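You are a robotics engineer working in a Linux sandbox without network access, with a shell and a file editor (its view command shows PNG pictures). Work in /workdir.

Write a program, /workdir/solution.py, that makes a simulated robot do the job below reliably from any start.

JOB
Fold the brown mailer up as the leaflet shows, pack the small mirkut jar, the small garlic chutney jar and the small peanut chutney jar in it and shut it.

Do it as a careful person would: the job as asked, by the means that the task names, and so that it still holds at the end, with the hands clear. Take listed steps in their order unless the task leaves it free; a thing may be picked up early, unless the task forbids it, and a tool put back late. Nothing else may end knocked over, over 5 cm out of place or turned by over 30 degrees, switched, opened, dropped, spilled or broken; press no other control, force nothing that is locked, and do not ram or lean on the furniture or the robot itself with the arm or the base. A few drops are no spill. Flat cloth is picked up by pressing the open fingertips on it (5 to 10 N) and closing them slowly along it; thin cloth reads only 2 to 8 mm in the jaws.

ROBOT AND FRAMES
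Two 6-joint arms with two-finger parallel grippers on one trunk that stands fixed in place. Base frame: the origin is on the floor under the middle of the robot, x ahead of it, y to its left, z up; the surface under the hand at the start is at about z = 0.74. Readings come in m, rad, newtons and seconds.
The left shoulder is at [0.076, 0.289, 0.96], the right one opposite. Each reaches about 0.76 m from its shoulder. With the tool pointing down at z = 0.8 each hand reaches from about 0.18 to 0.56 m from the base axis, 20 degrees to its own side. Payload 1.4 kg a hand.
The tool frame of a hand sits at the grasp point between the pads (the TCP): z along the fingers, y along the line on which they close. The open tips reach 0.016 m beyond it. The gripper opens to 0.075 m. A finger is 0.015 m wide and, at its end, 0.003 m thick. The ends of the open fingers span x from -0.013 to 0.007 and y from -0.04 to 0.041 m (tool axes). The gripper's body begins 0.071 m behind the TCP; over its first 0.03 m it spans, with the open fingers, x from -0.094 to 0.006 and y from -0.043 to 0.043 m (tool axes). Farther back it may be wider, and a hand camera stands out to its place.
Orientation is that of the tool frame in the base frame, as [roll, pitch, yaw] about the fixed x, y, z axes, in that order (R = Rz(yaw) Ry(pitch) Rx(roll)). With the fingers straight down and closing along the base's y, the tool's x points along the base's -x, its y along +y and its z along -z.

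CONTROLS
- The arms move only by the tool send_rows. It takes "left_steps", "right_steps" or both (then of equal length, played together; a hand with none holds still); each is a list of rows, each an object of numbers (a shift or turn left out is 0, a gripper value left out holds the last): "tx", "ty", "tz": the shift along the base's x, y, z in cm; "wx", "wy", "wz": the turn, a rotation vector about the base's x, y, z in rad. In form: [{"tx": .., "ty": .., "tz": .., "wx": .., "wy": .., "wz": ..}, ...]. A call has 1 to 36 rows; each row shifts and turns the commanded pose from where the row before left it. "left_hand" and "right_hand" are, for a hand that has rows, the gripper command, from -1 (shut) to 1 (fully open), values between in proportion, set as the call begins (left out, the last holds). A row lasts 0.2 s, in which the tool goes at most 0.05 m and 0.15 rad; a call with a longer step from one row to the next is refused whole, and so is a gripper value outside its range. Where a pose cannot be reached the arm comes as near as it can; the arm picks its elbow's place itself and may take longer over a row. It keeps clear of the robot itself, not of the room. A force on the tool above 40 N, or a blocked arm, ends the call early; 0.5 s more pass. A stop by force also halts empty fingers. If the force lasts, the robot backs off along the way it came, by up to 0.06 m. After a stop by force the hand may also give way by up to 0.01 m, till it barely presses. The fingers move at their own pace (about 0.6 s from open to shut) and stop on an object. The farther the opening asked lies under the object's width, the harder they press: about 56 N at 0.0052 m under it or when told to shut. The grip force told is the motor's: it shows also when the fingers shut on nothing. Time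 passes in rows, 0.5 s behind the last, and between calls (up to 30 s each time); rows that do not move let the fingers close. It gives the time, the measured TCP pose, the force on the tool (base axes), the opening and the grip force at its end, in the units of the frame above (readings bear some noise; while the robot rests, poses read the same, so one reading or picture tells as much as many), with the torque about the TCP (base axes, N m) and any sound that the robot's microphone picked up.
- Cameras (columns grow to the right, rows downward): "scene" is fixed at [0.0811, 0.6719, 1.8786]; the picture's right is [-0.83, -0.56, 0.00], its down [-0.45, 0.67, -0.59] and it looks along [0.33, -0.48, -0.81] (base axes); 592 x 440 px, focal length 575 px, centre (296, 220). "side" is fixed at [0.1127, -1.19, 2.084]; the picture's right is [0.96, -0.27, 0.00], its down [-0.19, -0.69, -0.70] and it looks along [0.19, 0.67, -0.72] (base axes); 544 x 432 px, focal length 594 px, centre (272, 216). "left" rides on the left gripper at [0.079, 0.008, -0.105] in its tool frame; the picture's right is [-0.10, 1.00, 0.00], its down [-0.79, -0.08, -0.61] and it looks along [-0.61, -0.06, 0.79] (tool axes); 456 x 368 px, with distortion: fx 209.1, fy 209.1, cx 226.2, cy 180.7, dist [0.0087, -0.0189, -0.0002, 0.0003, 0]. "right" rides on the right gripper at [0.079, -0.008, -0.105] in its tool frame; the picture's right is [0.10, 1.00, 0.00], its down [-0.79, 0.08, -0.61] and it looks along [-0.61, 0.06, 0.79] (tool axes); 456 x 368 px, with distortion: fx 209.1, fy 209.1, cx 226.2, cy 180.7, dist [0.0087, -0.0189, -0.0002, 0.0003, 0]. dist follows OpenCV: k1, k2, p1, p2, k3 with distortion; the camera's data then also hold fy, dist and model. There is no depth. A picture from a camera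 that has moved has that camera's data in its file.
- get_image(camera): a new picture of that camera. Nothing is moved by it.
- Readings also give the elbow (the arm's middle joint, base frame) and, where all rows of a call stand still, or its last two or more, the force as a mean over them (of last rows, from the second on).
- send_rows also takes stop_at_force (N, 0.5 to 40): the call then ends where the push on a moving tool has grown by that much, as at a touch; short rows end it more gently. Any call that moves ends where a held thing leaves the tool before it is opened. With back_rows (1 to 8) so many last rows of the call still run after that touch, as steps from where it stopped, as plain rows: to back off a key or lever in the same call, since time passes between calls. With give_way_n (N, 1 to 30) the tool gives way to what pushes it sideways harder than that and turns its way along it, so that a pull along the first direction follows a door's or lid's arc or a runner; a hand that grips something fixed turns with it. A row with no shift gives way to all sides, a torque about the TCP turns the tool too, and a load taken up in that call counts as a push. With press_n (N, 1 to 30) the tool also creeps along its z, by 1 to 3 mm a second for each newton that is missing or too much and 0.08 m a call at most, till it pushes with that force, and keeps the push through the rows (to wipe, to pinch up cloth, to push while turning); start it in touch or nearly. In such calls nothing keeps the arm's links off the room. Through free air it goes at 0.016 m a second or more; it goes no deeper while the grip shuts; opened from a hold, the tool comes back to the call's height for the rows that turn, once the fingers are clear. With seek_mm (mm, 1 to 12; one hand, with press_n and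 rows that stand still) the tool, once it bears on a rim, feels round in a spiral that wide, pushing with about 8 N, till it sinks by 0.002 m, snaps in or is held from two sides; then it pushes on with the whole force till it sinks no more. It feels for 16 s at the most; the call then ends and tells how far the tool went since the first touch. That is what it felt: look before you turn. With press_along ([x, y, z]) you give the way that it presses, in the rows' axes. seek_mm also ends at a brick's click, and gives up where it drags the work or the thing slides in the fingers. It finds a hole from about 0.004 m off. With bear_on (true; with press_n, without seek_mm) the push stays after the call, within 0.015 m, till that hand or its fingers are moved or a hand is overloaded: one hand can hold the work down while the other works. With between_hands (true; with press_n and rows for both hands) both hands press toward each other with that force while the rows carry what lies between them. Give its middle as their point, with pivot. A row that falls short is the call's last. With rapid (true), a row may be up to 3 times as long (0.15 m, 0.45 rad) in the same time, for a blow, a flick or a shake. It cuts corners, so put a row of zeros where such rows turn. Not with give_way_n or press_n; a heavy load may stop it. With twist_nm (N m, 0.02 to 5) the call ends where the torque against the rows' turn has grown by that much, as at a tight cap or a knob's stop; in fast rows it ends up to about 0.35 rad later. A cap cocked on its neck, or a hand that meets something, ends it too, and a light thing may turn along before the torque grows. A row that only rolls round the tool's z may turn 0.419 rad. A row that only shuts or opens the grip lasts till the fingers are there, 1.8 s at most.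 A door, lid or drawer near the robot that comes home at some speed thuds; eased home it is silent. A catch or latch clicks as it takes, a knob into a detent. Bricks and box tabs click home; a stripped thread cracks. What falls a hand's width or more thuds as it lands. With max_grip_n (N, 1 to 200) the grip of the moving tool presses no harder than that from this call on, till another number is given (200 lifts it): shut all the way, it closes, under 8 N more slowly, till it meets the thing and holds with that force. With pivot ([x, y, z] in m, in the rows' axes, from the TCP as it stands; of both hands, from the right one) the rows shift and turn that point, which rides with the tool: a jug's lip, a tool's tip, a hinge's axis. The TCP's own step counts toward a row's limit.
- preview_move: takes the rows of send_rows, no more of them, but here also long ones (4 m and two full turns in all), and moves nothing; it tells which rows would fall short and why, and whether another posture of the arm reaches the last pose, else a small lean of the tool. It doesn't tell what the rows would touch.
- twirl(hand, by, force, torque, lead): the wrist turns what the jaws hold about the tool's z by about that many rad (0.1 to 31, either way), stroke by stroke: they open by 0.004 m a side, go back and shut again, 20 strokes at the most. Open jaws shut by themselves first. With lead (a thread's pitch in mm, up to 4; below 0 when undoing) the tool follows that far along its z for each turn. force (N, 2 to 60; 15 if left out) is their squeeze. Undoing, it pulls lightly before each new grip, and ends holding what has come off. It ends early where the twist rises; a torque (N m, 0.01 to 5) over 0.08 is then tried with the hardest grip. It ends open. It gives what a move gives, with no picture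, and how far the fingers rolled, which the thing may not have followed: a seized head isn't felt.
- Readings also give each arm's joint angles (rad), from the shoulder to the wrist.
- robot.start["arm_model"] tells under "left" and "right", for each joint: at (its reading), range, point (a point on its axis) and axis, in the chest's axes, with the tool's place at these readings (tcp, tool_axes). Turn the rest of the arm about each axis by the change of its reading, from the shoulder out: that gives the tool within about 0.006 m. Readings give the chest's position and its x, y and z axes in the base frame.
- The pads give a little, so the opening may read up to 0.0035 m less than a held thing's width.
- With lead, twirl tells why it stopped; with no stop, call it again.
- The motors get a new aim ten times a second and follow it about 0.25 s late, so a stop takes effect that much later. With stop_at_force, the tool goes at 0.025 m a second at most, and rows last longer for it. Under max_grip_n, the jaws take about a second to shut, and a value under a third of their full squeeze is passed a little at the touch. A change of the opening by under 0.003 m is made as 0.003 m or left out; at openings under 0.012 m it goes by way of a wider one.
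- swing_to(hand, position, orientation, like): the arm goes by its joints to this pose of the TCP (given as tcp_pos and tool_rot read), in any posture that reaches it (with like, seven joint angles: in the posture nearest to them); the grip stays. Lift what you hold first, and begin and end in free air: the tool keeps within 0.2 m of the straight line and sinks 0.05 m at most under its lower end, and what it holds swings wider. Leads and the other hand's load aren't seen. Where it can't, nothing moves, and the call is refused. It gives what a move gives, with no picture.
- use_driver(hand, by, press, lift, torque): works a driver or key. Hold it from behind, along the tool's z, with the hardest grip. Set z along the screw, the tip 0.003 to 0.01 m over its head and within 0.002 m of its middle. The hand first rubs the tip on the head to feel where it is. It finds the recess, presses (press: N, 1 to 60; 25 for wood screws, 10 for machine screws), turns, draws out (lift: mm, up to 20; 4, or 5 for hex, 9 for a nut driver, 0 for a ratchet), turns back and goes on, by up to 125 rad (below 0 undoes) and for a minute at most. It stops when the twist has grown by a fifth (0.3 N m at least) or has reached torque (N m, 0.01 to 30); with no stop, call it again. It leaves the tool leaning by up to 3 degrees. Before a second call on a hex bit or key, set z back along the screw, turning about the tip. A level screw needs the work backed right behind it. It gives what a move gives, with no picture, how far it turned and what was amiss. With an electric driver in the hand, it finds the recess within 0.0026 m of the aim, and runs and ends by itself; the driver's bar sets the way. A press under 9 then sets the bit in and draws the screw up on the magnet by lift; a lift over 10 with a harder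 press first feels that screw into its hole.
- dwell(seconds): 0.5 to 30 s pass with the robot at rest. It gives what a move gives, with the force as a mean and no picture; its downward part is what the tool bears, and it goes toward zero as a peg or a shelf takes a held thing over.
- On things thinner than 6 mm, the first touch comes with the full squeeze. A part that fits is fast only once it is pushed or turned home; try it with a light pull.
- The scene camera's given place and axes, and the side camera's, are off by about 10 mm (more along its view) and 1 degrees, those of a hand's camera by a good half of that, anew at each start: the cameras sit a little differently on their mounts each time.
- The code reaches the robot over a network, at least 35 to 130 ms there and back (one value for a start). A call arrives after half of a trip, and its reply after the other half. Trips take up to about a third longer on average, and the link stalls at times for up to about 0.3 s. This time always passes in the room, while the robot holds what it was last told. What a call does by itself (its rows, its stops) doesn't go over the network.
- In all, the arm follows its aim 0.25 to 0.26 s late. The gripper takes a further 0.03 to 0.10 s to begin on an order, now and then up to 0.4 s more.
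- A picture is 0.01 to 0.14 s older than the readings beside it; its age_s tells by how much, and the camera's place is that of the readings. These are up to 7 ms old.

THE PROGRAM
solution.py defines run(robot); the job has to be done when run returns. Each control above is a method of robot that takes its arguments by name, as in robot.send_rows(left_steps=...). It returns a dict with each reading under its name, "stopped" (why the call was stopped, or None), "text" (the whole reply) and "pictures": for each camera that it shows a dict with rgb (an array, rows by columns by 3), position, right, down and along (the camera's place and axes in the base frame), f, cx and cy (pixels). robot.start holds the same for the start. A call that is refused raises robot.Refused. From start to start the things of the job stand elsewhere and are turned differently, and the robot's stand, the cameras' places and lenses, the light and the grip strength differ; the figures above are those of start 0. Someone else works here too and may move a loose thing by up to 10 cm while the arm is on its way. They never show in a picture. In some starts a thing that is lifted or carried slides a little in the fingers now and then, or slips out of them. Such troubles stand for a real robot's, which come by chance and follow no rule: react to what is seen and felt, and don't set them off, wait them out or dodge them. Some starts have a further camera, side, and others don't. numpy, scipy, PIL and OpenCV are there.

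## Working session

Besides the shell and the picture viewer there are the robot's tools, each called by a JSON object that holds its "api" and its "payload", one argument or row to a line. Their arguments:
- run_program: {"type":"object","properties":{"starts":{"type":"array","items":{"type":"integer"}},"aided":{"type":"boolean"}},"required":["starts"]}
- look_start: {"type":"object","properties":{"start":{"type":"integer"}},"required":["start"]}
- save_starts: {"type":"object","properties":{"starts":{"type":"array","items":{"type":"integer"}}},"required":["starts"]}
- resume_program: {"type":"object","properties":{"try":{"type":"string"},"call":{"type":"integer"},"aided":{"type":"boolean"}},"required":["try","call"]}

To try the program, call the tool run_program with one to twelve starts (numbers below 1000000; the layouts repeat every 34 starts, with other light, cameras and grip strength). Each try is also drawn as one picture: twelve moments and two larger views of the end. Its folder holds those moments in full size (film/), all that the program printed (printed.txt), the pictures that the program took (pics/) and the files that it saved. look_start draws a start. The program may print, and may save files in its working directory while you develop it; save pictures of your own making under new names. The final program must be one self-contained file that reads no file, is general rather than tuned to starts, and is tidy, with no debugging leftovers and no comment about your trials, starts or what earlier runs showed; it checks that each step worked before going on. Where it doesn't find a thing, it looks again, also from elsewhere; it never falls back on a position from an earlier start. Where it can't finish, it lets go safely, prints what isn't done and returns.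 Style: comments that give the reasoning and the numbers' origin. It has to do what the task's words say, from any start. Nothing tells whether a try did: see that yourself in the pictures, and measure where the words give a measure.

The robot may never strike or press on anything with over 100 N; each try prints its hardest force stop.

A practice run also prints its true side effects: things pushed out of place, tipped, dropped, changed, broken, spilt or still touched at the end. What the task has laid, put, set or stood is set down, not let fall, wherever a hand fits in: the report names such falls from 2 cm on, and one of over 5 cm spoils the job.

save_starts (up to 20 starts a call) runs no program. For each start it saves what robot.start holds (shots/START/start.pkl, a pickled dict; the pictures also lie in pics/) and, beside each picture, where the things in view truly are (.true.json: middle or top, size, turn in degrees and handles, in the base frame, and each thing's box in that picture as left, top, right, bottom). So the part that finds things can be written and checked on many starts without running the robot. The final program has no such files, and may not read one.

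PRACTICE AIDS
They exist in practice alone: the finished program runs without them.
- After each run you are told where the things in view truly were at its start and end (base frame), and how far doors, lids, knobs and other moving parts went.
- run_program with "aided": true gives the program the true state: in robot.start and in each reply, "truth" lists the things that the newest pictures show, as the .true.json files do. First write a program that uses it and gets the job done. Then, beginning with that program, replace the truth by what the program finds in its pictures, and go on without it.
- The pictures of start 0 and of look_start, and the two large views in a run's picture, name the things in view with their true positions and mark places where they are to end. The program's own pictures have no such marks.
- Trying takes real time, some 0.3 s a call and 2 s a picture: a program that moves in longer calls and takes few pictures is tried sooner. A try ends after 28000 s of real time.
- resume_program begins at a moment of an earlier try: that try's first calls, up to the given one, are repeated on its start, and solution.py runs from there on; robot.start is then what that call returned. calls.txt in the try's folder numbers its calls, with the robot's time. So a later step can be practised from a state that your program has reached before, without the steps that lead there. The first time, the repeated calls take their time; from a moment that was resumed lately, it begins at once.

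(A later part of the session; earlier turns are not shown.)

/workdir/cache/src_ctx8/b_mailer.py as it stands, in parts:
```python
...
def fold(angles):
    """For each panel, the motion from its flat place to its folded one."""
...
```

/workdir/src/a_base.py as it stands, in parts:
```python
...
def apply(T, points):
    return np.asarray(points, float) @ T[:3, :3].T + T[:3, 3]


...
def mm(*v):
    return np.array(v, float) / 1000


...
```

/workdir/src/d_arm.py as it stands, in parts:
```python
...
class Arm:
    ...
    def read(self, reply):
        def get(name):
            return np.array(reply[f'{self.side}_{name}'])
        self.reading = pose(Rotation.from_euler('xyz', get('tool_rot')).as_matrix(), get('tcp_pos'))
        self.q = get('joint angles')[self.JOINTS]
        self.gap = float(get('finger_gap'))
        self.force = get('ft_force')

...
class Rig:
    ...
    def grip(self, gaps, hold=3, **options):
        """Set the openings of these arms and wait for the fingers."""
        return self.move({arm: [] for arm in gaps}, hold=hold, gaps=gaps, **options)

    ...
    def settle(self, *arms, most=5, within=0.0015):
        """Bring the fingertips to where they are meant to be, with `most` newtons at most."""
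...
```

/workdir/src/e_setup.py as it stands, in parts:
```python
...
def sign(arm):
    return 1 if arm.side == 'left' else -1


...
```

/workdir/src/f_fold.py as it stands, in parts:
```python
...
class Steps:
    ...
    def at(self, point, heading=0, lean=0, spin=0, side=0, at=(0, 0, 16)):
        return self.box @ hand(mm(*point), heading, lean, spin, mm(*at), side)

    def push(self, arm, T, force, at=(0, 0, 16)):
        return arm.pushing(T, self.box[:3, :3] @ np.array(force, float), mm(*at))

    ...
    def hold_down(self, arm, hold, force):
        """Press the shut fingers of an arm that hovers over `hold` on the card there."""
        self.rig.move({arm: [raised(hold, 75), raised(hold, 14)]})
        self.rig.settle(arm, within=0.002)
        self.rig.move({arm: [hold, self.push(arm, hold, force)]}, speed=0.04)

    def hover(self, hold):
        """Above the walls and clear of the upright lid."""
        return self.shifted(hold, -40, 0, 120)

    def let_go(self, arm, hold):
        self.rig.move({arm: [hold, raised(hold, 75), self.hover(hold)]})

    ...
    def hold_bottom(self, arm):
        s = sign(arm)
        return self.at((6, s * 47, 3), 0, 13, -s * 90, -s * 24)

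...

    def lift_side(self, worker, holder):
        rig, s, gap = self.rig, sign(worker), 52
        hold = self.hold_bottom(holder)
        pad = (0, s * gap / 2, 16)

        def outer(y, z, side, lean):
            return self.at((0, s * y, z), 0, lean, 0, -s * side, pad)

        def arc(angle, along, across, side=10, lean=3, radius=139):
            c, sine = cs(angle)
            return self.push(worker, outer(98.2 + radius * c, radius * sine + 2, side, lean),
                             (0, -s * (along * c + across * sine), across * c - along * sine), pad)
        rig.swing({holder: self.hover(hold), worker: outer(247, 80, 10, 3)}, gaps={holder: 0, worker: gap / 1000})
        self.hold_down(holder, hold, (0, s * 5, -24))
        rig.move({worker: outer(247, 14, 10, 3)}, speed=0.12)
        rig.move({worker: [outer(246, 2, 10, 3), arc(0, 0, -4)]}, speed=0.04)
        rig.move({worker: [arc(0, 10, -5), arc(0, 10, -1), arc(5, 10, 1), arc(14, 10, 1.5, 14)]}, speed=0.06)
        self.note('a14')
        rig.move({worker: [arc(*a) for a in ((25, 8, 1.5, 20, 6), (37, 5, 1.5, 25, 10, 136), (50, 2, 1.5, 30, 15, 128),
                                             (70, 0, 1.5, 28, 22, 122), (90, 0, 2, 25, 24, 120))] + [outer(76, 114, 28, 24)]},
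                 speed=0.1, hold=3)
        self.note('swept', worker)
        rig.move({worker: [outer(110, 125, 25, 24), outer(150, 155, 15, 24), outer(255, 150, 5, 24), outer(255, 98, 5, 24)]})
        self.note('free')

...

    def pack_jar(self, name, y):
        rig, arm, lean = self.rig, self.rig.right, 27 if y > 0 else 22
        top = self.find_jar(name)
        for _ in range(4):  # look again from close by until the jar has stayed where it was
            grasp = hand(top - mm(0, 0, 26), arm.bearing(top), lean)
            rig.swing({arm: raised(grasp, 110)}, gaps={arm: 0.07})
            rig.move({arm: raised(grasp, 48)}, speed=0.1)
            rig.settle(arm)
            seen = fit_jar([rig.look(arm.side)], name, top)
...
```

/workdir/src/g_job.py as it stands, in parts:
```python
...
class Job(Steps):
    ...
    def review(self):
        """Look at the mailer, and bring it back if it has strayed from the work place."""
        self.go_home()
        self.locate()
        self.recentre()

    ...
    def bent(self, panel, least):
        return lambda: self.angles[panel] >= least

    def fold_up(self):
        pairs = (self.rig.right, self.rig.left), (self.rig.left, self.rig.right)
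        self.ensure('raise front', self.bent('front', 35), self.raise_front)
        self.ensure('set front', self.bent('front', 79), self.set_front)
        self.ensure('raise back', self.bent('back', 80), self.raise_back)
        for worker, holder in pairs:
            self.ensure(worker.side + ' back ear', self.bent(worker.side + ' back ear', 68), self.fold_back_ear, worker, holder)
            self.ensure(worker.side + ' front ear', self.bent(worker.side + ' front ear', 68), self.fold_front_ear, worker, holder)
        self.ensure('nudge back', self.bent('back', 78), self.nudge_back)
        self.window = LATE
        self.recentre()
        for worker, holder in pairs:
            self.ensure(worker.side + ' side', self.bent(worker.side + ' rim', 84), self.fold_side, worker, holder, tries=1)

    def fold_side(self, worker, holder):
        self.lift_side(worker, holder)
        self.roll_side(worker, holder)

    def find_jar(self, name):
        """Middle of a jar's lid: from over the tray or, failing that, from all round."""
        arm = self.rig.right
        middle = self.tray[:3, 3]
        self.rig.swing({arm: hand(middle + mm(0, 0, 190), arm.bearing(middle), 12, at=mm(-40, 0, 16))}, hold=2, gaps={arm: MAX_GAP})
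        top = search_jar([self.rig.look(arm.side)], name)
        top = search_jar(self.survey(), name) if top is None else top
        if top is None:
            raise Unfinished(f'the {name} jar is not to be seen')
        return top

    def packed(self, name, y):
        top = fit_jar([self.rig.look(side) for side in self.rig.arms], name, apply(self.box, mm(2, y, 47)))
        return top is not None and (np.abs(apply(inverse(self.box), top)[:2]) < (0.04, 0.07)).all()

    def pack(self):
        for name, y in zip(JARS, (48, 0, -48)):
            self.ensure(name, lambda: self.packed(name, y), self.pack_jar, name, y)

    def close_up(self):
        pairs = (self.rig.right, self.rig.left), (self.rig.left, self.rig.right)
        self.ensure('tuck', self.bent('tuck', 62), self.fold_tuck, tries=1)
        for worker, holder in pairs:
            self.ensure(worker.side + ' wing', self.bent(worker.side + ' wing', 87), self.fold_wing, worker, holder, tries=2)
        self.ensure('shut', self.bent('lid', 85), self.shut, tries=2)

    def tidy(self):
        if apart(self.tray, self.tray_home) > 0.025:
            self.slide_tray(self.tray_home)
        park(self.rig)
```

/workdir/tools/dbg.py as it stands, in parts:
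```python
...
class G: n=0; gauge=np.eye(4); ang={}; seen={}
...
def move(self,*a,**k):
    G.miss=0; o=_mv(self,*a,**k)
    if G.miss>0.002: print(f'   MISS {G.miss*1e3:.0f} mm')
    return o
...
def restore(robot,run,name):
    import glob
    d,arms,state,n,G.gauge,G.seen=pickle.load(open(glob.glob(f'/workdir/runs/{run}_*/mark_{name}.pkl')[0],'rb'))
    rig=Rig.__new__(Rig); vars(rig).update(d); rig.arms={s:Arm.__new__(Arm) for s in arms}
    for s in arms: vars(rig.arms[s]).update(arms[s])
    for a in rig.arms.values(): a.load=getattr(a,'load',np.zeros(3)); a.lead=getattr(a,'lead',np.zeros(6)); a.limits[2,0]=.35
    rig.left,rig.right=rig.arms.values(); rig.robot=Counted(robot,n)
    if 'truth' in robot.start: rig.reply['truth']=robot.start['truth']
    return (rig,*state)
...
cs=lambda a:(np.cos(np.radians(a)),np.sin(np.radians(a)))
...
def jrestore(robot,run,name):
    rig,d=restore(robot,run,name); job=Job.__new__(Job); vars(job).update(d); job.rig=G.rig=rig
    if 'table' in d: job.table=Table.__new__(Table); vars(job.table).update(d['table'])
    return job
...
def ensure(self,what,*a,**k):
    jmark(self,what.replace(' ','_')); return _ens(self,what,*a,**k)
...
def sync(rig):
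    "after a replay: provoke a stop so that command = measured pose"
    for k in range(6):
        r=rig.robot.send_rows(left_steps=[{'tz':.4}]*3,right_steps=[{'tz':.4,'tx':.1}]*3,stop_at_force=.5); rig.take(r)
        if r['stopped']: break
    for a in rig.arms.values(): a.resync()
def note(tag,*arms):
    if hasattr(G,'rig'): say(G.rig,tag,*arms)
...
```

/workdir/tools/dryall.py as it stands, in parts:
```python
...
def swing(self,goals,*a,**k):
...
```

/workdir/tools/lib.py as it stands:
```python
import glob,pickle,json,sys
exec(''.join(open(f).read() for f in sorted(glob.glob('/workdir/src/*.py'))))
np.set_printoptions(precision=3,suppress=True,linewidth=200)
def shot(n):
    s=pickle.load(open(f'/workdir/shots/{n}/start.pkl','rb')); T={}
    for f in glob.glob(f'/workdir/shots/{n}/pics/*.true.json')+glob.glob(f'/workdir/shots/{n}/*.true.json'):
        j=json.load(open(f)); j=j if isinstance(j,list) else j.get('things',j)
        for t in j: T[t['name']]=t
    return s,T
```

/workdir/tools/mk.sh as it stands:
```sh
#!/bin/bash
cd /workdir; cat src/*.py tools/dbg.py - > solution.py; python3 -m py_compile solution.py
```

```bash
cd /workdir; for s in 15 32; do echo == $s; awk '/== right_side/,/== mirkut/' runs/071_start$s/printed.txt | grep -v '^$' | cut -c1-190 | head -90; done
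```

```text
== 15
== right_side call 341
[572] a14: (424,118,0) y3 t0 F=87 B=84 rfe=82 lfe=83 rbe=82 lbe=85 rO=3 rT=22 rI=23
[576] swept: (424,118,0) y3 t0 F=85 B=83 rfe=88 lfe=83 rbe~82 lbe=85 rO=82 rT=19 rI=21
    r tip[ -3.4 -58.2 130.7] lag[-1.5  5.2 -5.6][0. 0. 0.] E[ 0.7  2.  -2.2] g51.0
[578] free: (424,118,0) y3 t0 F=85 B=83 rfe~88 lfe=83 rbe~82 lbe=85 rO=38 rT=9 rI=11
[582] down: (424,118,0) y3 t0 F=84 B=82 rfe=90 lfe=83 rbe=90 lbe=85 rO=90 rT=72 rI=51
    r tip[ 32.1 -74.2  47.3] lag[ -9.9  -5.7 -18.4][-2.  3.  1.] E[ 0.6  0.5 -3.4] g51.0
[584] 34: (424,118,0) y3 t0 F=84 B=83 rfe=90 lfe=83 rbe=90 lbe=85 rO=90 rT=76 rI=68
    r tip[ 33.1 -83.8  43.1] lag[-3.1 -5.2 -5.1][-1.  1.  0.] E[-0.1 -0.4 -0.6] g32.4
[586] closed: (424,118,0) y3 t0 F=84 B=83 rfe=92 lfe=83 rbe=92 lbe=85 rO=91 rT=71 rI=101
    r tip[ 32.7 -92.1  42.1] lag[-2.7  3.1 -4.1][-0.  1.  1.] E[ 0.2  0.7 -1.1] g12.7
   extra {'stopped in row 3 (right hand)': 'the held thing left the tool; the commanded pose is now the measured one'}
   STOP stopped in row 3 (right hand): the held thing left the tool; the commanded pose is now the measured one
[590] palm: (425,118,0) y3 t0 F=84 B=83 rfe=90 lfe=83 rbe=90 lbe=85 rO=90 rT=69 rI=109
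    r tip[ 28.6 -94.6  18.3] lag[-22.  -21.6 -34.6][-5.  5.  0.] E[ 0.2 -0.6 -5.6] g10.9
[593] squeezed: (425,118,0) y3 t0 F=84 B=83 rfe=91 lfe=83 rbe=91 lbe=85 rO=90 rT=69 rI=110
    r tip[ 29.2 -95.5  18. ] lag[-22.6 -20.7 -34.3][-5.  5.  0.] E[ 0.1 -0.6 -5.4] g10.0
[594] press 20: (425,118,0) y3 t0 F=84 B=83 rfe=91 lfe=83 rbe=91 lbe=85 rO=90 rT=69 rI=110
    r tip[ 26.4 -96.2  14.1] lag[-61.8 -55.5 -75.2][-11.  13.   1.] E[-3.6 -3.1 -8.7] g10.0
[596] loose: (425,118,0) y3 t0 F=84 B=83 rfe=90 lfe=83 rbe=90 lbe=85 rO=90 rT=70 rI=109
    r tip[ 26.6 -94.9  13.8] lag[-62.  -56.8 -74.8][-11.  13.   1.] E[-3.8 -3.3 -8.3] g14.1
[598] squeezed: (425,118,0) y3 t0 F=84 B=83 rfe=91 lfe=83 rbe=91 lbe=85 rO=90 rT=69 rI=110
    r tip[ 26.3 -96.5  14.1] lag[-61.7 -55.2 -75.1][-11.  13.   1.] E[-3.6 -3.1 -8.6] g9.7
[600] press 26: (425,118,0) y3 t0 F=84 B=83 rfe=91 lfe=83 rbe=91 lbe=85 rO=90 rT=69 rI=110
    r tip[ 23.2 -98.2  10.4] lag[-81.  -72.6 -89.9][-14.  17.   1.] E[-6.2 -4.7 -8.8] g9.7
[602] loose: (425,118,0) y3 t0 F=84 B=83 rfe=90 lfe=83 rbe=90 lbe=85 rO=90 rT=70 rI=110
    r tip[ 23.6 -96.6  10.1] lag[-81.4 -74.1 -89.6][-14.  17.   1.] E[-6.5 -5.  -8.3] g14.5
[604] squeezed: (425,118,0) y3 t0 F=84 B=83 rfe=90 lfe=83 rbe=90 lbe=85 rO=90 rT=74 rI=107
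    r tip[ 23.2 -98.9   9.7] lag[-81.  -71.8 -89.1][-14.  17.   1.] E[-6.3 -4.6 -8.6] g8.5
[605] press 32: (425,118,0) y3 t0 F=84 B=83 rfe=90 lfe=83 rbe=90 lbe=85 rO=90 rT=74 rI=106
    r tip[  21.1 -100.2    4.2] lag[-102.   -90.1  -99.3][-17.  21.   1.] E[-10.2  -6.8  -6.8] g8.5
   extra {'heard': 'click, click'}
[607] loose: (425,118,0) y3 t0 F=86 B=84 rfe=90 lfe=83 rbe=89 lbe=85 rO=90 rT=86 rI=93
    r tip[ 21.1 -98.8   2.8] lag[-102.   -91.6  -97.9][-17.  21.   1.] E[-10.5  -7.1  -6.2] g13.3
[616] LOCATE right side: (425,118,0) y3 t0 F~88 B~88 rfe=90 lfe=83 rbe=90 lbe=85 rO=90 rT=88 rI=92
== left_side call 371
[631] a14: (425,118,0) y3 t0 F=88 B=88 rfe=90 lfe=83 rbe=90 lbe~85 rO=90 rT=88 rI=92 lT=9 lI=10
[635] swept: (425,118,0) y3 t0 F=88 B=88 rfe=90 lfe=90 rbe=90 lbe~85 rO=90 rT=88 rI=92 lT=15 lI=11
    l tip[-16.2  57.3 121.3] lag[11.2 -4.3  3.9][ 2. -1. -0.] E[ 1.9 -1.5 -1. ] g52.0
[637] free: (425,118,0) y3 t0 F=88 B=88 rfe=90 lfe~90 rbe=90 lbe~85 rO=90 rT=88 rI=92 lT=6 lI=4
[641] down: (425,118,0) y3 t0 F~88 B=88 rfe=90 lfe=90 rbe=90 lbe=90 rO=90 rT=88 rI=92 lO=90 lT=99 lI=34
    l tip[17.4 74.8 32.4] lag[ 3.5  4.2 -2.2][4. 2. 1.] E[ 2.1  0.4 -2.5] g52.2
[643] 34: (425,118,0) y3 t0 F~88 B=88 rfe=90 lfe=90 rbe=90 lbe=90 rO=90 rT=88 rI=92 lO=90 lT=99 lI=50
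    l tip[19.  84.9 31.7] lag[11.   4.1  6.3][ 3. -0.  1.] E[ 1.5  0.9 -0. ] g34.3
[645] closed: (425,118,0) y3 t0 F~88 B=88 rfe=90 lfe=89 rbe=90 lbe=89 rO=90 rT=88 rI=92 lO=89 lT=90 lI=74
    l tip[18.7 89.5 31.4] lag[11.3 -0.5  6.6][ 3. -0.  1.] E[ 1.7  0.1 -0.4] g19.9
   extra {'stopped in row 6 (left hand)': 'the held thing left the tool; the commanded pose is now the measured one'}
   STOP stopped in row 6 (left hand): the held thing left the tool; the commanded pose is now the measured one
   extra {'stopped in row 1 (left hand)': 'the held thing left the tool; the commanded pose is now the measured one'}
   STOP stopped in row 1 (left hand): the held thing left the tool; the commanded pose is now the measured one
[651] palm: (430,122,0) y1 t0 F~88 B=87 rfe=90 lfe=90 rbe=90 lbe=90 rO=90 rT=88 rI=92 lO=90 lT=73 lI=107
    l tip[29.2 99.7 23.3] lag[-27.4   4.7 -30.2][ 1.  7. -0.] E[ 1.6 -0.6 -7.8] g8.5
[653] squeezed: (430,122,0) y1 t0 F~88 B=87 rfe=90 lfe=90 rbe=90 lbe=90 rO=90 rT=88 rI=92 lO=90 lT=76 lI=104
    l tip[29.1 99.4 22.9] lag[-27.3   5.  -29.9][ 1.  7. -0.] E[ 1.5 -0.5 -7.6] g9.2
   extra {'heard': 'click, click'}
[655] press 20: (430,122,0) y1 t0 F~88 B=88 rfe=90 lfe=90 rbe=90 lbe=90 rO=90 rT=87 rI=92 lO=90 lT=80 lI=100
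    l tip[27.  99.  16.2] lag[-74.3  20.7 -54.8][ 4. 16. -0.] E[-6.9  1.  -3.6] g9.3
[657] loose: (430,122,0) y1 t0 F~88 B=89 rfe=90 lfe=90 rbe=90 lbe=90 rO=90 rT=87 rI=92 lO=90 lT=91 lI=89
    l tip[27.2 97.7 14.9] lag[-74.5  22.  -53.6][ 4. 16. -0.] E[-7.3  1.3 -3. ] g14.3
[665] LOCATE left side: (429,121,0) y1 t0 F~89 B~89 rfe=90 lfe=90 rbe~90 lbe~90 rO=90 rT=87 rI=92 lO=90 lT=92 lI=88
== mirkut call 396
== 32
== right_side call 253
[471] a14: (423,122,0) y3 t0 F=86 B=86 rfe=82 lfe=82 rbe=84 lbe=83 rT=25 rI=26 L~3
[474] swept: (423,122,0) y3 t0 F=84 B=85 rfe=88 lfe=82 rbe~84 lbe=83 rO=82 rT=20 rI=20 L=3
    r tip[ -3.5 -57.3 130.8] lag[-1.4  4.3 -5.7][-0.  1.  0.] E[ 0.7  1.8 -2.1] g50.8
[477] free: (423,122,0) y3 t0 F=84 B=85 rfe~88 lfe=82 rbe~84 lbe=83 rO~82 rT=9 rI=10 L=3
[481] down: (423,122,0) y3 t0 F=84 B=84 rfe=90 lfe=82 rbe=90 lbe=83 rO=88 rT=92 rI=33 L~3
    r tip[ 30.8 -75.4  46.1] lag[ -8.5  -4.6 -17.2][-2.  2.  0.] E[ 0.8  0.6 -3.5] g51.0
[482] 34: (423,122,0) y3 t0 F=85 B=85 rfe=91 lfe=82 rbe=91 lbe=83 rO=90 rT=93 rI=46 L~3
    r tip[ 33.4 -84.7  45.2] lag[-3.4 -4.3 -7.2][-0.  1. -0.] E[ 0.3 -0.1 -1.3] g34.1
[484] closed: (423,122,0) y3 t0 F=85 B=85 rfe=91 lfe=82 rbe=91 lbe=83 rO=90 rT=87 rI=76 L~3
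    r tip[ 32.8 -90.9  44.2] lag[-2.8  1.9 -6.2][-0.  1.  1.] E[ 0.6  0.7 -1.7] g16.8
[486] palm: (424,122,0) y3 t0 F=85 B=85 rfe=90 lfe=82 rbe=90 lbe=83 rO=90 rT=83 rI=82 L~3
    r tip[ 33.  -93.2  40.7] lag[-26.2 -22.9 -57.3][-5.  7.  1.] E[  3.6   1.  -11.9] g15.9
[488] squeezed: (424,122,0) y3 t0 F=85 B=85 rfe=90 lfe=82 rbe=90 lbe=83 rO=90 rT=83 rI=83 L~3
    r tip[ 32.8 -92.8  40.8] lag[-26.1 -23.3 -57.4][-5.  7.  0.] E[  3.7   1.  -11.9] g16.1
[490] press 20: (424,122,0) y3 t0 F=85 B=85 rfe=90 lfe=82 rbe=90 lbe=83 rO=90 rT=83 rI=83 L~3
    r tip[ 30.9 -94.   33.3] lag[-66.1 -57.4 -94.9][-10.  17.   1.] E[ -1.5  -2.2 -13.2] g16.6
[492] loose: (424,122,0) y3 t0 F=85 B=85 rfe=90 lfe=82 rbe=90 lbe=83 rO=90 rT=82 rI=84 L~3
    r tip[ 31.2 -94.1  33.5] lag[-66.3 -57.4 -95.1][-10.  17.   1.] E[ -1.7  -2.2 -13.2] g16.6
[494] squeezed: (424,122,0) y3 t0 F=85 B=85 rfe=90 lfe=82 rbe=90 lbe=83 rO=90 rT=82 rI=84 L~3
    r tip[ 31.4 -94.   33.6] lag[-66.5 -57.5 -95.2][-10.  17.   1.] E[ -1.7  -2.2 -13.1] g16.6
[495] press 26: (424,122,0) y3 t0 F=85 B=85 rfe=90 lfe=82 rbe=90 lbe=83 rO=90 rT=82 rI=84 L~3
    r tip[ 28.2 -96.8  26. ] lag[ -85.7  -73.5 -106.2][-13.  21.   1.] E[ -5.2  -4.1 -12. ] g16.9
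[497] loose: (424,122,0) y3 t0 F=85 B=85 rfe=90 lfe=82 rbe=90 lbe=83 rO=90 rT=82 rI=85 L~3
    r tip[ 28.3 -96.9  25.7] lag[ -85.8  -73.5 -105.9][-13.  21.   1.] E[ -5.4  -4.1 -11.8] g16.9
[499] squeezed: (424,122,0) y3 t0 F=85 B=85 rfe=90 lfe=82 rbe=90 lbe=83 rO=90 rT=81 rI=86 L~3
    r tip[ 28.4 -97.   25.7] lag[ -85.9  -73.3 -105.9][-13.  21.   1.] E[ -5.4  -4.1 -11.8] g16.5
   extra {'stopped in row 4 (right hand)': 'the arm was blocked; the commanded pose is now the measured one'}
   STOP stopped in row 4 (right hand): the arm was blocked; the commanded pose is now the measured one
BLOCKED a hand was stopped: stopped in row 4 (right hand): the arm was blocked; the commanded pose is now the measured one
[508] LOCATE right side: (384,136,0) y1 t0 F~85 B~85 rfe=84 lfe=82 rbe=84 lbe=83 rO=52 rT=50 rI=52 L=2
   mailer [381.7 131.4] 1 err [ 1.  -0.5  0.5]
[521] down: (384,136,0) y1 t0 F=85 B=85 rfe=84 lfe=82 rbe=84 lbe=83 rO=49 rT=53 rI=56 L=2
    l tip[-61.3 -29.9  37.3] lag[ 2.5 -1.2  4.5][-0. -0. -0.] E[1.3 0.6 2. ] g35.5
[523] held: (382,136,1) y2 t0 F=86 B=84 rfe=84 lfe=82 rbe=84 lbe=83 rO=47 rT=51 rI=54 L=2
    l tip[-58.8 -28.1  35.8] lag[ 1.5 -1.9  6.1][-0. -0. -0.] E[1.  0.4 2.9] g2.1
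[524] drag: (398,130,1) y3 t0 F=86 B=84 rfe=84 lfe=82 rbe=84 lbe=83 rO=47 rT=51 rI=54 L=2
    l tip[-57.9 -26.6  35.9] lag[ 3.7 -3.2  5.9][-1. -0. -1.] E[ 1.3 -0.   2.4] g2.1
[525] drag: (417,125,1) y4 t0 F=86 B=84 rfe=84 lfe=82 rbe=84 lbe=83 rO=47 rT=51 rI=53 L=2
    l tip[-58.2 -28.2  36.2] lag[ 4.  -2.2  5.7][-0. -0. -1.] E[ 1.6 -0.   2.1] g2.1
   mailer [420. 115.] 7 err [ 1.3 -1.7  1.3]
[530] slid: (422,121,0) y6 t0 F=86 B=83 rfe=84 lfe=82 rbe=84 lbe~83 rO=46 rT=50 rI=52 L=2
    l tip[-73.4 -18.8 166.4] lag[10.9 -3.6 10. ][-1. -2. -1.] E[ 1.2 -0.4  3.4] g36.1
   mailer [421.5 117. ] 7 err [2.8 0.3 1.8]
[540] down: (422,121,0) y6 t0 F=86 B=83 rfe=84 lfe=82 rbe=84 lbe=83 rO=46 rT=50 rI=53 L=2
    l tip[-57.2 -31.1  38.8] lag[ 0.9 -0.7  3.1][ 0. -0. -0.] E[1.5 0.5 1.2] g36.1
[542] held: (421,123,1) y8 t0 F=86 B=83 rfe=84 lfe=82 rbe=84 lbe=83 rO=45 rT=50 rI=52 L=2
    l tip[-58.  -30.1  36.8] lag[ 1.4 -1.9  5.1][-0. -0. -0.] E[1.4 0.3 1.9] g2.1
[543] drag: (421,124,1) y4 t0 F=86 B=82 rfe=84 lfe=82 rbe=84 lbe=83 rO=45 rT=50 rI=52 L=2
    l tip[-58.1 -28.4  36.4] lag[ 0.  -0.7  5.4][-0. -0. -1.] E[0.7 0.4 2.2] g2.1
   mailer [419.  119.5] 6 err [ 0.3 -0.2  1.3]
[548] slid: (422,124,0) y5 t0 F=86 B=82 rfe=84 lfe=82 rbe=84 lbe~83 rO=45 rT=50 rI=52 L=2
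    l tip[-71.1 -24.2 164.3] lag[10.5 -4.  12.5][-1. -2. -1.] E[ 1.  -0.5  4.3] g36.1
[551] LOCATE recentre: (422,124,0) y5 t0 F=86 B~82 rfe=84 lfe=82 rbe=84 lbe=83 rO=45 rT=50 rI=52 L~2
FAILED Unfinished('right side') (1639, 'ensure')
```

```bash
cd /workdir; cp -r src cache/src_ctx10
python3 - <<'E'
import re
p='src/f_fold.py'; s=open(p).read()
a=s.index("    def lift_side("); b=s.index("    def pack_jar(")
new='''    def fold_side(self, worker, holder):
        rig, s, hold = self.rig, sign(worker), self.hold_bottom(holder)
        flat = self.angles[worker.side + ' outer'] < 25
        rig.swing({holder: self.hover(hold), worker: self.at((0, s * 220, 85 if flat else 150), 0, 5 if flat else 25, 0, -s * 10)},
                  gaps={holder: 0, worker: 0.052})
        self.hold_down(holder, hold, (0, s * 5, -24))
        if flat:
            self.lift_side(worker)
        self.roll_side(worker, flat)
        self.lock_side(worker)
        rig.move({worker: [self.at((5, s * 95, 60), 0, 40), self.at((-50, s * 125, 130), 0, 25)]})
        self.let_go(holder, hold)

    def lift_side(self, worker):
        rig, s = self.rig, sign(worker)
        pad = (0, s * 26, 16)

        def outer(y, z, side, lean):
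            return self.at((0, s * y, z), 0, lean, 0, -s * side, pad)

        def arc(angle, along, across, side=10, lean=3, radius=139):
            c, sine = cs(angle)
            return self.push(worker, outer(98.2 + radius * c, radius * sine + 2, side, lean),
                             (0, -s * (along * c + across * sine), across * c - along * sine), pad)
        rig.move({worker: outer(247, 14, 10, 3)}, speed=0.12)
        rig.move({worker: [outer(246, 2, 10, 3), arc(0, 0, -4)]}, speed=0.04)
        rig.move({worker: [arc(0, 10, -5), arc(0, 10, -1), arc(5, 10, 1), arc(14, 10, 1.5, 14)]}, speed=0.06)
        self.note('a14')
        rig.move({worker: [arc(*a) for a in ((25, 8, 1.5, 20, 6), (37, 5, 1.5, 25, 10, 136), (50, 2, 1.5, 30, 15, 128),
                                             (70, 0, 1.5, 28, 22, 122), (90, 0, 2, 25, 24, 120))] + [outer(76, 114, 28, 24)]},
                 speed=0.1, hold=3)
        self.note('swept', worker)
        rig.move({worker: [outer(110, 125, 25, 24), outer(150, 155, 15, 24), outer(255, 150, 5, 24), outer(255, 98, 5, 24)]})
        self.note('free')

    def roll_side(self, worker, fresh):
        rig, s = self.rig, sign(worker)

        def inner(y, z, inward=0, down=0, side=0, lean=42, x=30, gap=52):
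            pad = (0, -s * gap / 2, 16)
            return self.push(worker, self.at((x, s * y, z), 0, lean, 0, -s * side, pad), (0, -s * inward, -down), pad)
        if fresh:
            path = [(200, 100, 0, 0, 0, 30, 5), (120, 108, 1, 0, 8, 36, 20), (75, 108, 3, 1, 8)]
        else:  # it has sprung back half rolled: push on the inner wall wherever that is
            name, begin = worker.side + ' inner', self.angles[worker.side + ' outer']
            spots = [apply(fold(self.angles | {worker.side + ' outer': angle})[name], mm(0, s * 215, -clear))
                     for angle, clear in ((begin, 25), (begin, 0), ((begin + 90) / 2, 0))]
            path = [(1000 * s * y, 1000 * z, force, force, 8, 36, 20) for (_, y, z), force in zip(spots, (0, 1, 2))]
        path += [step for step in ((54, 90, 3, 3, 5), (52, 72, 2, 4), (53, 50, 1, 3), (55, 38, 1, 2)) if step[1] < path[-1][1]]
        rig.move({worker: [inner(*step) for step in path]}, speed=0.1, hold=1)
        self.note('down', worker)
        rig.move({worker: [inner(67, 34, 1, 1, gap=34), inner(71, 26, 0, 1, gap=34)]}, speed=0.05, gaps={worker: 0.034}, max_grip_n=50)
        self.note('34', worker)

    def lock_side(self, worker):
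        rig, s, clicks = self.rig, sign(worker), self.rig.clicks

        def astride(z, up=0, y=95):
            return self.push(worker, self.at((32, s * y, z), 0, 44), (0, 0, up))

        def palm(force):
            return self.push(worker, self.at((32, s * 95, 19), 0, 44), (0, 0, -force), (0, 0, -64))
        for force in (20, 24, 26, 26):
            if rig.clicks >= clicks + 2:
                break
            if not worker.gap < 0.0145:
                rig.move({worker: astride(22, y=89)}, speed=0.06, gaps={worker: 0.024})
                rig.settle(worker, most=4, within=0.003)
                self.note('low', worker)
                worker.load = np.zeros(3)
                rig.move({worker: [astride(24, 1, 93), astride(32, 5)]}, speed=0.03, gaps={worker: 0}, max_grip_n=10, hold=2)
                self.note('drawn', worker)
            rig.grip({worker: 0}, max_grip_n=55, hold=5)
            self.note('squeezed', worker)
            if worker.gap > 0.011:
                rig.grip({worker: 0.024})
                continue
            rig.grip({worker: 0}, max_grip_n=16, hold=3)
            rig.move({worker: [palm(8), palm(force)]}, speed=0.07, hold=1)
            self.note(f'press {force}', worker)
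            if rig.clicks < clicks + 2:
                rig.grip({worker: 0}, max_grip_n=45, hold=4)
                self.note('squeezed', worker)
            rig.grip({worker: 0.014}, hold=4)
            self.note('loose', worker)
            rig.move({worker: palm(0)}, speed=0.1)
        rig.grip({worker: 0.03}, hold=1)

'''
s=s[:a]+new+s[b:]; open(p,'w').write(s)
p='src/g_job.py'; s=open(p).read()
a=s.index("    def fold_side("); b=s.index("    def find_jar(")
s=s[:a]+s[b:]; s=s.replace("self.fold_side, worker, holder, tries=1)","self.fold_side, worker, holder)"); open(p,'w').write(s)
p='tools/dbg.py'; s=open(p).read()
s=s.replace("glob.glob(f'/workdir/runs/{run}_*/mark_{name}.pkl')[0]","glob.glob(f'/workdir/runs/{run}*/mark_{name}.pkl')[0]"); open(p,'w').write(s)
E
cat tools/dryall.py | head -50; cat tools/dry.py | head -40
tools/mk.sh <<'E'
def run(robot):
    job=jrestore(robot,'071_start32','right_side'); rig=job.rig; sync(rig); G.hide='rfe lfe rbe lbe L'.split()
    job.review()
    try:
        for w,h in (rig.right,rig.left),(rig.left,rig.right):
            job.ensure(w.side+' side',job.bent(w.side+' rim',84),job.fold_side,w,h,tries=2)
    except Exception as e: print('FAILED',repr(e))
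    print('\n'*1900)
E
```

```text
"dry run of all steps home to home; checks swings against the card"
exec(open('/workdir/tools/dry.py').read())
import sys
_sw=Rig.swing
def swing(self,goals,*a,**k):
    q0={arm:arm.command_q for arm in goals}; g0={arm:arm.gap for arm in goals}; o=_sw(self,goals,*a,**k); job=G.job
    if job is None: return o
    fr=fold(job.angles); W={n:apply(job.box@fr[n],F) for n,F in FILL.items()}; best={}
    for arm in goals:
        for t in np.linspace(0,1,13):
            q=q0[arm]+(arm.command_q-q0[arm])*t; tr=cKDTree(cloud(arm,arm.chain(q)[0],max(arm.gap,g0[arm] if t<.3 else 0),q))
            for n,P in W.items():
                d=tr.query(P,distance_upper_bound=.02)[0].min()
                if d<1: best[arm.side[0]+'-'+ABBR[n]]=min(best.get(arm.side[0]+'-'+ABBR[n],(1e9,)),(round(d*1e3),round(t,1)))
    if best: print('   SWING',G.tag,{k:(int(a),float(b)) for k,(a,b) in best.items()})
    return o
Rig.swing=swing
def dryall(x,y,yaw,only=None):
    G.job=None; G.dry=1; job=dry(x,y,yaw); G.job=job; rig=job.rig; l,r=rig.left,rig.right; job.angles=dict.fromkeys(PANELS,0); G.tag='start'; job.go_home()
    job.find_jar=lambda n:np.array([.45,-.27,.788]); rig_=job.rig; rig_.look=lambda c:None; rig_.robot.held=.003; globals()['fit_jar']=lambda v,n,t:t
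    for tag,f,A in (('raise front',job.raise_front,dict(F=55,B=20)),('set front',job.set_front,dict(F=85,lfe=-12,rfe=-12)),('raise back',job.raise_back,dict(B=88,L=5,F=72,lbe=-14,rbe=-14)),
      ('rbe',lambda:job.fold_back_ear(r,l),dict(rbe=82,B=75)),('rfe',lambda:job.fold_front_ear(r,l),dict(rfe=82,F=84)),('lbe',lambda:job.fold_back_ear(l,r),dict(lbe=82,B=72)),('lfe',lambda:job.fold_front_ear(l,r),dict(lfe=82)),
      ('nudge',job.nudge_back,dict(B=82)),('rside',lambda:job.fold_side(r,l),dict(rO=90,rT=90,rI=90,F=89,B=88,rfe=90,rbe=90)),('lside',lambda:job.fold_side(l,r),dict(lO=90,lT=90,lI=90,lfe=90,lbe=90)),
      ('jar',lambda:(setattr(rig.robot,'held',.043),job.pack_jar('a',48)),{}),('jar3',lambda:job.pack_jar('a',-48),{}),('tuck',lambda:(setattr(rig.robot,'held',.003),job.fold_tuck()),dict(T=72,L=3)),('rw',lambda:job.fold_wing(r,l),dict(rW=95)),('lw',lambda:job.fold_wing(l,r),dict(lW=95)),('shut',job.shut,dict(L=90,T=90))):
        if only is None or tag in only:
            G.tag=tag; print(tag,end=': ' if 0 else '\n')
            try: f()
            except Unfinished as e: print('   FAIL',e); [a.resync() for a in(l,r)]
        job.angles.update({LONG[k]:v for k,v in A.items()})
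        if only is None or tag in only: G.tag=tag+' home'; job.go_home()
    print('time',rig.reply['t'])
if __name__=='__main__' and len(sys.argv)>3: dryall(*map(float,sys.argv[1:4]),sys.argv[4].split(',') if len(sys.argv)>4 else None)
"kinematic dry run: job=dry(x,y,yaw); then call steps. Reports MISS/CLOSE/DECK/LOW and joint margins"
exec(open('/workdir/tools/off.py').read())
import os; os.makedirs('/tmp/dry',exist_ok=True); os.chdir('/tmp/dry')
class Fake:
    Refused=RuntimeError
    def __init__(s): s.start=FR.start; s.r={k:v for k,v in s.start.items() if k not in('pictures','arm_model')}; s.r['stopped']=None; s.k=Rig(FR); s.margin={}
    def send_rows(s,**kw):
        s.r=dict(s.r); s.r.pop('heard',None)
        for sd,a in s.k.arms.items():
            for st in kw.get(sd+'_steps',[]):
                d=np.array([st[k] for k in('tx','ty','tz','wx','wy','wz')])/[100,100,100,1,1,1]
                assert np.linalg.norm(d[:3])<=.0501 and np.linalg.norm(d[3:])<=.1501,d
                a.command=nudged(a.command,d); a.command_q,m=a.solve(a.command,a.command_q)
                g=np.minimum(a.command_q-a.limits[:,0],a.limits[:,1]-a.command_q); s.margin[sd]=min(s.margin.get(sd,(9,0)),(g.min(),g.argmin()+1))
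            s.r[sd+'_tcp_pos']=a.command[:3,3]; s.r[sd+'_tool_rot']=Rotation.from_matrix(a.command[:3,:3]).as_euler('xyz'); s.r[sd+'_joint angles']=np.insert(a.command_q,2,0)
            if sd+'_hand' in kw: s.r[sd+'_finger_gap']=max(getattr(s,'held',.003),(kw[sd+'_hand']+1)/2*MAX_GAP)
        s.r['t']+=.5+.2*max(len(kw.get(k,[])) for k in('left_steps','right_steps')); return s.r
    def dwell(s,seconds): s.r=dict(s.r,t=s.r['t']+seconds); return s.r
def dry(x,y,yaw=0,quiet=True):
    f=Fake(); rig=Rig(f); job=Job(rig); job.box=on_table(x,y,yaw); job.angles={'front':84,'back':82}
    job.locate=lambda *a,**k:None
    def note(tag,*a):
        o=' '.join(f"{k[0]}:j{j}={np.degrees(m):.0f}" for k,(m,j) in f.margin.items() if m<.1); f.margin={}
        if o or not quiet: print(f'  [{f.r["t"]:.0f}] {tag} {o}')
    job.note=note; rig.swing({a:parked(a) for a in rig.arms.values()}); return job
```

```bash
cd /workdir; head -12 tools/off.py; python3 tools/dryall.py .42 .12 3 rside,lside 2>&1 | tail -20
```

```text
exec(open('/workdir/tools/lib.py').read()); exec(open('/workdir/tools/dbg.py').read())
class FR: start=shot(0)[0]
rig=Rig(FR); L,R=rig.left,rig.right
BOXES=[on_table(*b) for b in((.39,.12,0),(.43,.12,0),(.39,.18,0))]
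def chk(tag,gl=0,gr=0,fl=None,fr=None,**P):
    o=tag+': '
    for b in BOXES:
        C=[];C0=[]
        for k,T in P.items():
            a=L if k=='l' else R; f=fl if k=='l' else fr; W=b@T if f is None else a.pushing(b@T,f); q,m=a.posture(W); mg=np.minimum(q-a.limits[:,0],a.limits[:,1]-q); 
            o+=f"{k}:"+(f"MISS{m*1e3:.0f}" if m>1e-3 else f"j{mg.argmin()+1}={np.degrees(mg.min()):.0f}")+' '; C.append(cloud(a,W,gl if k=='l' else gr,q)); C0.append(cloud(a,b@T,gl if k=='l' else gr,a.posture(b@T)[0]))
        dk=min(map(deck,C))
rside
lside
time 158.0
```

{"api": "resume_program", "payload": {
  "try": "071_start32",
  "call": 253,
  "aided": true
}}

```text
start 32: the program ran to its end; ended at 562 s after 61 calls; force stops 0; side effects: gift tray was pushed out of place; picture: runs/072_start32/film.png
truly, at the start (base frame, m): brown mailer middle [0.41, 0.222, 0.741], turned -115.0 degrees; small mirkut jar middle [0.397, -0.243, 0.766], turned 5.0 degrees; brown mailer inside top [0.413, 0.22, 0.743], turned -115.0 degrees; small garlic chutney jar middle [0.417, -0.163, 0.766], turned 5.0 degrees; small peanut chutney jar middle [0.438, -0.084, 0.766], turned 5.0 degrees; brown mailer right outer wall middle [0.353, 0.103, 0.741], turned to -0.0 degrees (shut 90.0, open 0.0); brown mailer right front ear middle [0.278, 0.152, 0.741], turned to -0.0 degrees (shut 90.0, open 0.0); brown mailer front wall middle [0.329, 0.261, 0.741], turned to 0.0 degrees (shut 90.0, open 0.0); brown mailer right wall top middle [0.337, 0.07, 0.741], turned to 0.0 degrees (shut 90.0, open 0.0); jar tray middle [0.417, -0.163, 0.747], turned 75.0 degrees; brown mailer right back ear middle [0.438, 0.076, 0.741], turned to 0.0 degrees (shut 90.0, open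 0.0); brown mailer right inner wall middle [0.321, 0.037, 0.741], turned to 0.0 degrees (shut 90.0, open 0.0); brown mailer back wall middle [0.491, 0.183, 0.741], turned to -0.0 degrees (shut 90.0, open 0.0); brown mailer left front ear middle [0.381, 0.369, 0.741], turned to -0.0 degrees (shut 90.0, open 0.0); brown mailer left outer wall middle [0.466, 0.341, 0.741], turned to -0.0 degrees (shut 90.0, open 0.0); brown mailer right lid wing middle [0.523, 0.044, 0.741], turned to 0.0 degrees (shut 90.0, open 0.0)
truly, at the end (base frame, m): brown mailer middle [0.425, 0.122, 0.741], turned -87.0 degrees; small mirkut jar middle [0.491, -0.306, 0.766], turned -14.0 degrees; brown mailer inside top [0.429, 0.123, 0.743], turned -87.0 degrees; small garlic chutney jar middle [0.536, -0.238, 0.766], turned -14.0 degrees; small peanut chutney jar middle [0.582, -0.169, 0.766], turned -14.0 degrees; brown mailer left lid wing middle [0.475, 0.237, 0.863], turned to -0.2 degrees (shut 90.0, open 0.0); brown mailer right lid wing middle [0.487, 0.014, 0.863], turned to -0.9 degrees (shut 90.0, open 0.0); brown mailer left wall top middle [0.42, 0.217, 0.808], turned to 90.9 degrees (shut 90.0, open 0.0); brown mailer right wall top middle [0.43, 0.027, 0.808], turned to 93.3 degrees (shut 90.0, open 0.0); brown mailer left front ear middle [0.388, 0.216, 0.774], turned to 89.5 degrees (shut 90.0, open 0.0); brown mailer right front ear middle [0.398, 0.026, 0.774], turned to 89.5 degrees (shut 90.0, open 0.0); brown mailer tuck flap middle [0.479, 0.125, 0.948], turned to 0.4 degrees (shut 90.0, open 0.0); brown mailer left outer wall middle [0.419, 0.221, 0.775], turned to 89.6 degrees (shut 90.0, open 0.0); brown mailer right outer wall middle [0.43, 0.024, 0.775], turned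 to 89.6 degrees (shut 90.0, open 0.0); brown mailer left inner wall middle [0.42, 0.214, 0.775], turned to 88.5 degrees (shut 90.0, open 0.0); brown mailer right inner wall middle [0.429, 0.031, 0.775], turned to 86.0 degrees (shut 90.0, open 0.0)
truly, parts that move: brown mailer right outer wall turns from 90 (shut) to 0 (open) degrees: -0 at the start, -0.6 to 90.4 on the way, 89.6 at the end; brown mailer right front ear turns from 90 (shut) to 0 (open) degrees: -0 at the start, -24.9 to 144.4 on the way, 89.5 at the end; brown mailer front wall turns from 90 (shut) to 0 (open) degrees: 0 at the start, -0.6 to 145.5 on the way, 89.3 at the end; brown mailer right wall top turns from 90 (shut) to 0 (open) degrees: 0 at the start, 0 to 94 on the way, 93.3 at the end; brown mailer right back ear turns from 90 (shut) to 0 (open) degrees: 0 at the start, -25.3 to 145.2 on the way, 89.5 at the end; brown mailer right inner wall turns from 90 (shut) to 0 (open) degrees: 0 at the start, 0 to 110.7 on the way, 86 at the end; brown mailer back wall turns from 90 (shut) to 0 (open) degrees: -0 at the start, -0 to 146.9 on the way, 89.3 at the end; brown mailer left front ear turns from 90 (shut) to 0 (open) degrees: -0 at the start, -24.9 to 144 on the way, 89.5 at the end
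(424,122,0) y3 t0 F~88 B=86 rO=90 rT=93 rI=86 lO=90 lT=70 lI=110
    l tip[36.5 95.2 34.7] lag[19.7 -6.7 21.9][-1. -5. -0.] E[-1.  -0.1  5.1] g8.5
   extra {'heard': 'click, click'}
[550] press 20: (424,122,0) y3 t0 F~88 B=89 rO=90 rT=93 rI=86 lO=90 lT=80 lI=100
    l tip[34.9 96.4 21.8] lag[-80.6  22.7 -59.5][ 5. 18. -0.] E[-8.7  1.3 -2.3] g9.2
[552] loose: (424,122,0) y3 t0 F~88 B=89 rO=90 rT=93 rI=86 lO=90 lT=91 lI=89
    l tip[31.4 97.3 17. ] lag[-77.1  21.8 -54.8][ 4. 17. -1.] E[-8.2  1.3 -2.1] g14.2
[561] LOCATE left side: (425,122,0) y3 t0 F~89 B~89 rO=90 rT=93 rI=86 lO=90 lT=91 lI=88
```

```bash
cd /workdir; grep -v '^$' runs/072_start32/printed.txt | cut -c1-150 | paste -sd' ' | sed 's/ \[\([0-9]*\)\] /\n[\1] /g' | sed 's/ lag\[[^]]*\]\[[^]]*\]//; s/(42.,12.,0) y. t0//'
```

```text
   extra {'stopped in row 2 (left hand)': "the force on the tool changed by as much as was asked; the commanded pose now lies on the row's line, as fa    STOP stopped in row 2 (left hand): the force on the tool changed by as much as was asked; the commanded pose now lies on the row's line, as far alo
[458] LOCATE : (423,122,1) y3 t0 F=86 B~86 == right_side call 258
[473] a14:  F=86 B=86 rO=2 rT=18 rI=19
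[476] swept:  F=84 B=85 rO=85 rT=18 rI=22     r tip[ -4.3 -52.6 127.6] E[ 0.1  0.2 -0.5] g50.8
[479] free:  F=84 B=85 rO~85 rT=8 rI=12
[483] down:  F=84 B=84 rO=90 rT=90 rI=34     r tip[ 28.4 -74.7  44.9] E[ 1.2  0.5 -3.6] g51.0
[484] 34:  F=84 B=84 rO=90 rT=91 rI=55     r tip[ 32.6 -84.6  36.1] E[ 1.1  0.2 -3.3] g34.1
[489] low:  F=85 B=85 rO=90 rT=93 rI=70     r tip[ 34.5 -87.3  25.5] E[ 1.3  0.8 -4.1] g24.6
[491] drawn:  F=85 B=85 rO=89 rT=83 rI=85     r tip[ 35.8 -91.4  33.3] E[-1.2 -0.7  5.6] g19.0
[493] squeezed:  F=85 B=85 rO=90 rT=69 rI=111     r tip[ 35.3 -95.   33.4] E[-0.9 -0.1  5.2] g8.5    extra {'heard': 'click, click'}
[498] press 20:  F=86 B=86 rO=90 rT=80 rI=101     r tip[ 32.5 -97.7  21.3] E[-4.  -2.7 -9.5] g9.4
[500] loose:  F=87 B=87 rO=90 rT=94 rI=86     r tip[  27.6 -100.2   12.1] E[-3.6 -2.7 -8.8] g15.5
[509] LOCATE right side:  F~88 B~87 rO=90 rT=94 rI=86 == left_side call 286
[524] a14:  F=88 B=88 rO=90 rT=93 rI=86 lT=17 lI=18
[528] swept:  F=88 B=88 rO=90 rT=93 rI=86 lT=22 lI=16     l tip[ -3.   55.2 127.4] E[ 0.2 -0.8 -1. ] g52.0
[531] free:  F=88 B=88 rO=90 rT=93 rI=86 lT=11 lI=8
[535] down:  F~88 B=88 rO=90 rT=93 rI=86 lO=88 lT=98 lI=30     l tip[31.1 74.5 41.5] E[ 0.4  0.1 -2.6] g52.1
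[536] 34:  F~88 B=88 rO=90 rT=93 rI=86 lO=90 lT=98 lI=54     l tip[34.  85.5 31.7] E[ 0.5  0.2 -2.4] g33.7
[541] low:  F~88 B=88 rO=90 rT=93 rI=86 lO=90 lT=98 lI=62     l tip[35.5 87.9 28.8] E[ 3.3 -0.4 -6.3] g24.8
[544] drawn: (424,122,1) y3 t0 F~88 B=88 rO=90 rT=93 rI=86 lO=89 lT=96 lI=67     l tip[36.2 90.1 32.7] E[-1.8  0.9  6.6] g22.7
[546] squeezed:  F~88 B=86 rO=90 rT=93 rI=86 lO=90 lT=70 lI=110     l tip[36.5 95.2 34.7] E[-1.  -0.1  5.1] g8.5    extra {'heard': 'click, click'}
[550] press 20:  F~88 B=89 rO=90 rT=93 rI=86 lO=90 lT=80 lI=100     l tip[34.9 96.4 21.8] E[-8.7  1.3 -2.3] g9.2
[552] loose:  F~88 B=89 rO=90 rT=93 rI=86 lO=90 lT=91 lI=89     l tip[31.4 97.3 17. ] E[-8.2  1.3 -2.1] g14.2
[561] LOCATE left side:  F~89 B~89 rO=90 rT=93 rI=86 lO=90 lT=91 lI=88
```

```bash
cd /workdir; cat tools/sheet.py; ls runs/071_start15/snap_* | xargs -n1 basename | paste -sd' '; ls runs/071_start32/snap_* | xargs -n1 basename | paste -sd' '; cat tools/lib.py | head -30
```

```text
"sheet.py RUN cams [idx range] : contact sheet of snaps -> v/s.png ; cam may be 'scene:zoom' (crop about box)"
import sys,glob,pickle,cv2,numpy as np
run=sorted(glob.glob(f'/workdir/runs/{sys.argv[1]}*'))[-1] if sys.argv[1]!='last' else sorted(glob.glob('/workdir/runs/*'))[-1]
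cams=sys.argv[2].split(','); fs=sorted(glob.glob(run+'/snap_*.pkl'))
if len(sys.argv)>3 and sys.argv[3]!='all': fs=[fs[i] for i in eval('np.r_['+sys.argv[3]+']') if i<len(fs)]
cols=int(sys.argv[4]) if len(sys.argv)>4 else 4
W=int(sys.argv[5]) if len(sys.argv)>5 else 400
H=int(W*0.8); tiles=[]; c0=np.array([.4,.1,.77])
for f in fs:
    d=pickle.load(open(f,'rb'))
    for t in d['last'].get('truth',[]):
        if t['name']=='brown mailer': c0=np.array(t['centre'])+[0,0,.04]
    if 'centre' in d: c0=d['centre']
    for c in cams:
        if c not in d['pics']: continue
        p=d['pics'][c]; im=p['rgb'][:,:,::-1]
        if c in('scene','side'):
            v=c0-p['position']; z=v@p['along']; u=p['cx']+p['f']*(v@p['right'])/z; w=p['cy']+p['f']*(v@p['down'])/z
            k=W/(p['f']*0.52/z); im=cv2.warpAffine(np.ascontiguousarray(im),np.array([[k,0,W/2-k*u],[0,k,H/2-k*w]]),(W,H),flags=cv2.INTER_CUBIC)
        else: im=cv2.resize(im[::-1,::-1],(W,H),interpolation=cv2.INTER_CUBIC)
        im=np.ascontiguousarray(im); cv2.putText(im,f.split('snap_')[1][:-4]+' '+c,(3,13),0,0.45,(0,255,255),1,cv2.LINE_AA); tiles.append(im)
while len(tiles)%cols: tiles.append(np.zeros_like(tiles[0]))
cv2.imwrite('/workdir/v/s.png',np.vstack([np.hstack(tiles[i:i+cols]) for i in range(0,len(tiles),cols)]))
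snap_00_loc.pkl snap_01_raise_front.pkl snap_02_recentre.pkl snap_03_set_front.pkl snap_04_raise_back.pkl snap_05_right_back_ear.pkl snap_06_right_front_ear.pkl snap_07_left_back_ear.pkl snap_08_left_front_ear.pkl snap_09_nudge_back.pkl snap_10_recentre.pkl snap_11_right_side.pkl snap_12_left_side.pkl snap_13_mirkut.pkl snap_14_garlic_chutney.pkl snap_15_peanut_chutney.pkl snap_16_tuck.pkl snap_17_right_wing.pkl snap_18_left_wing.pkl snap_19_shut.pkl
snap_00_loc.pkl snap_01_raise_front.pkl snap_02_set_front.pkl snap_03_raise_back.pkl snap_04_right_back_ear.pkl snap_05_right_front_ear.pkl snap_06_left_back_ear.pkl snap_07_left_front_ear.pkl snap_08_nudge_back.pkl snap_09_recentre.pkl snap_10_right_side.pkl snap_11_recentre.pkl
import glob,pickle,json,sys
exec(''.join(open(f).read() for f in sorted(glob.glob('/workdir/src/*.py'))))
np.set_printoptions(precision=3,suppress=True,linewidth=200)
def shot(n):
    s=pickle.load(open(f'/workdir/shots/{n}/start.pkl','rb')); T={}
    for f in glob.glob(f'/workdir/shots/{n}/pics/*.true.json')+glob.glob(f'/workdir/shots/{n}/*.true.json'):
        j=json.load(open(f)); j=j if isinstance(j,list) else j.get('things',j)
        for t in j: T[t['name']]=t
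    return s,T
```

```bash
cd /workdir; python3 tools/sheet.py 071_start15 left,right 0,1,3,4,6,9,11,15,16,19 4 400
```

```text
(no output)
```

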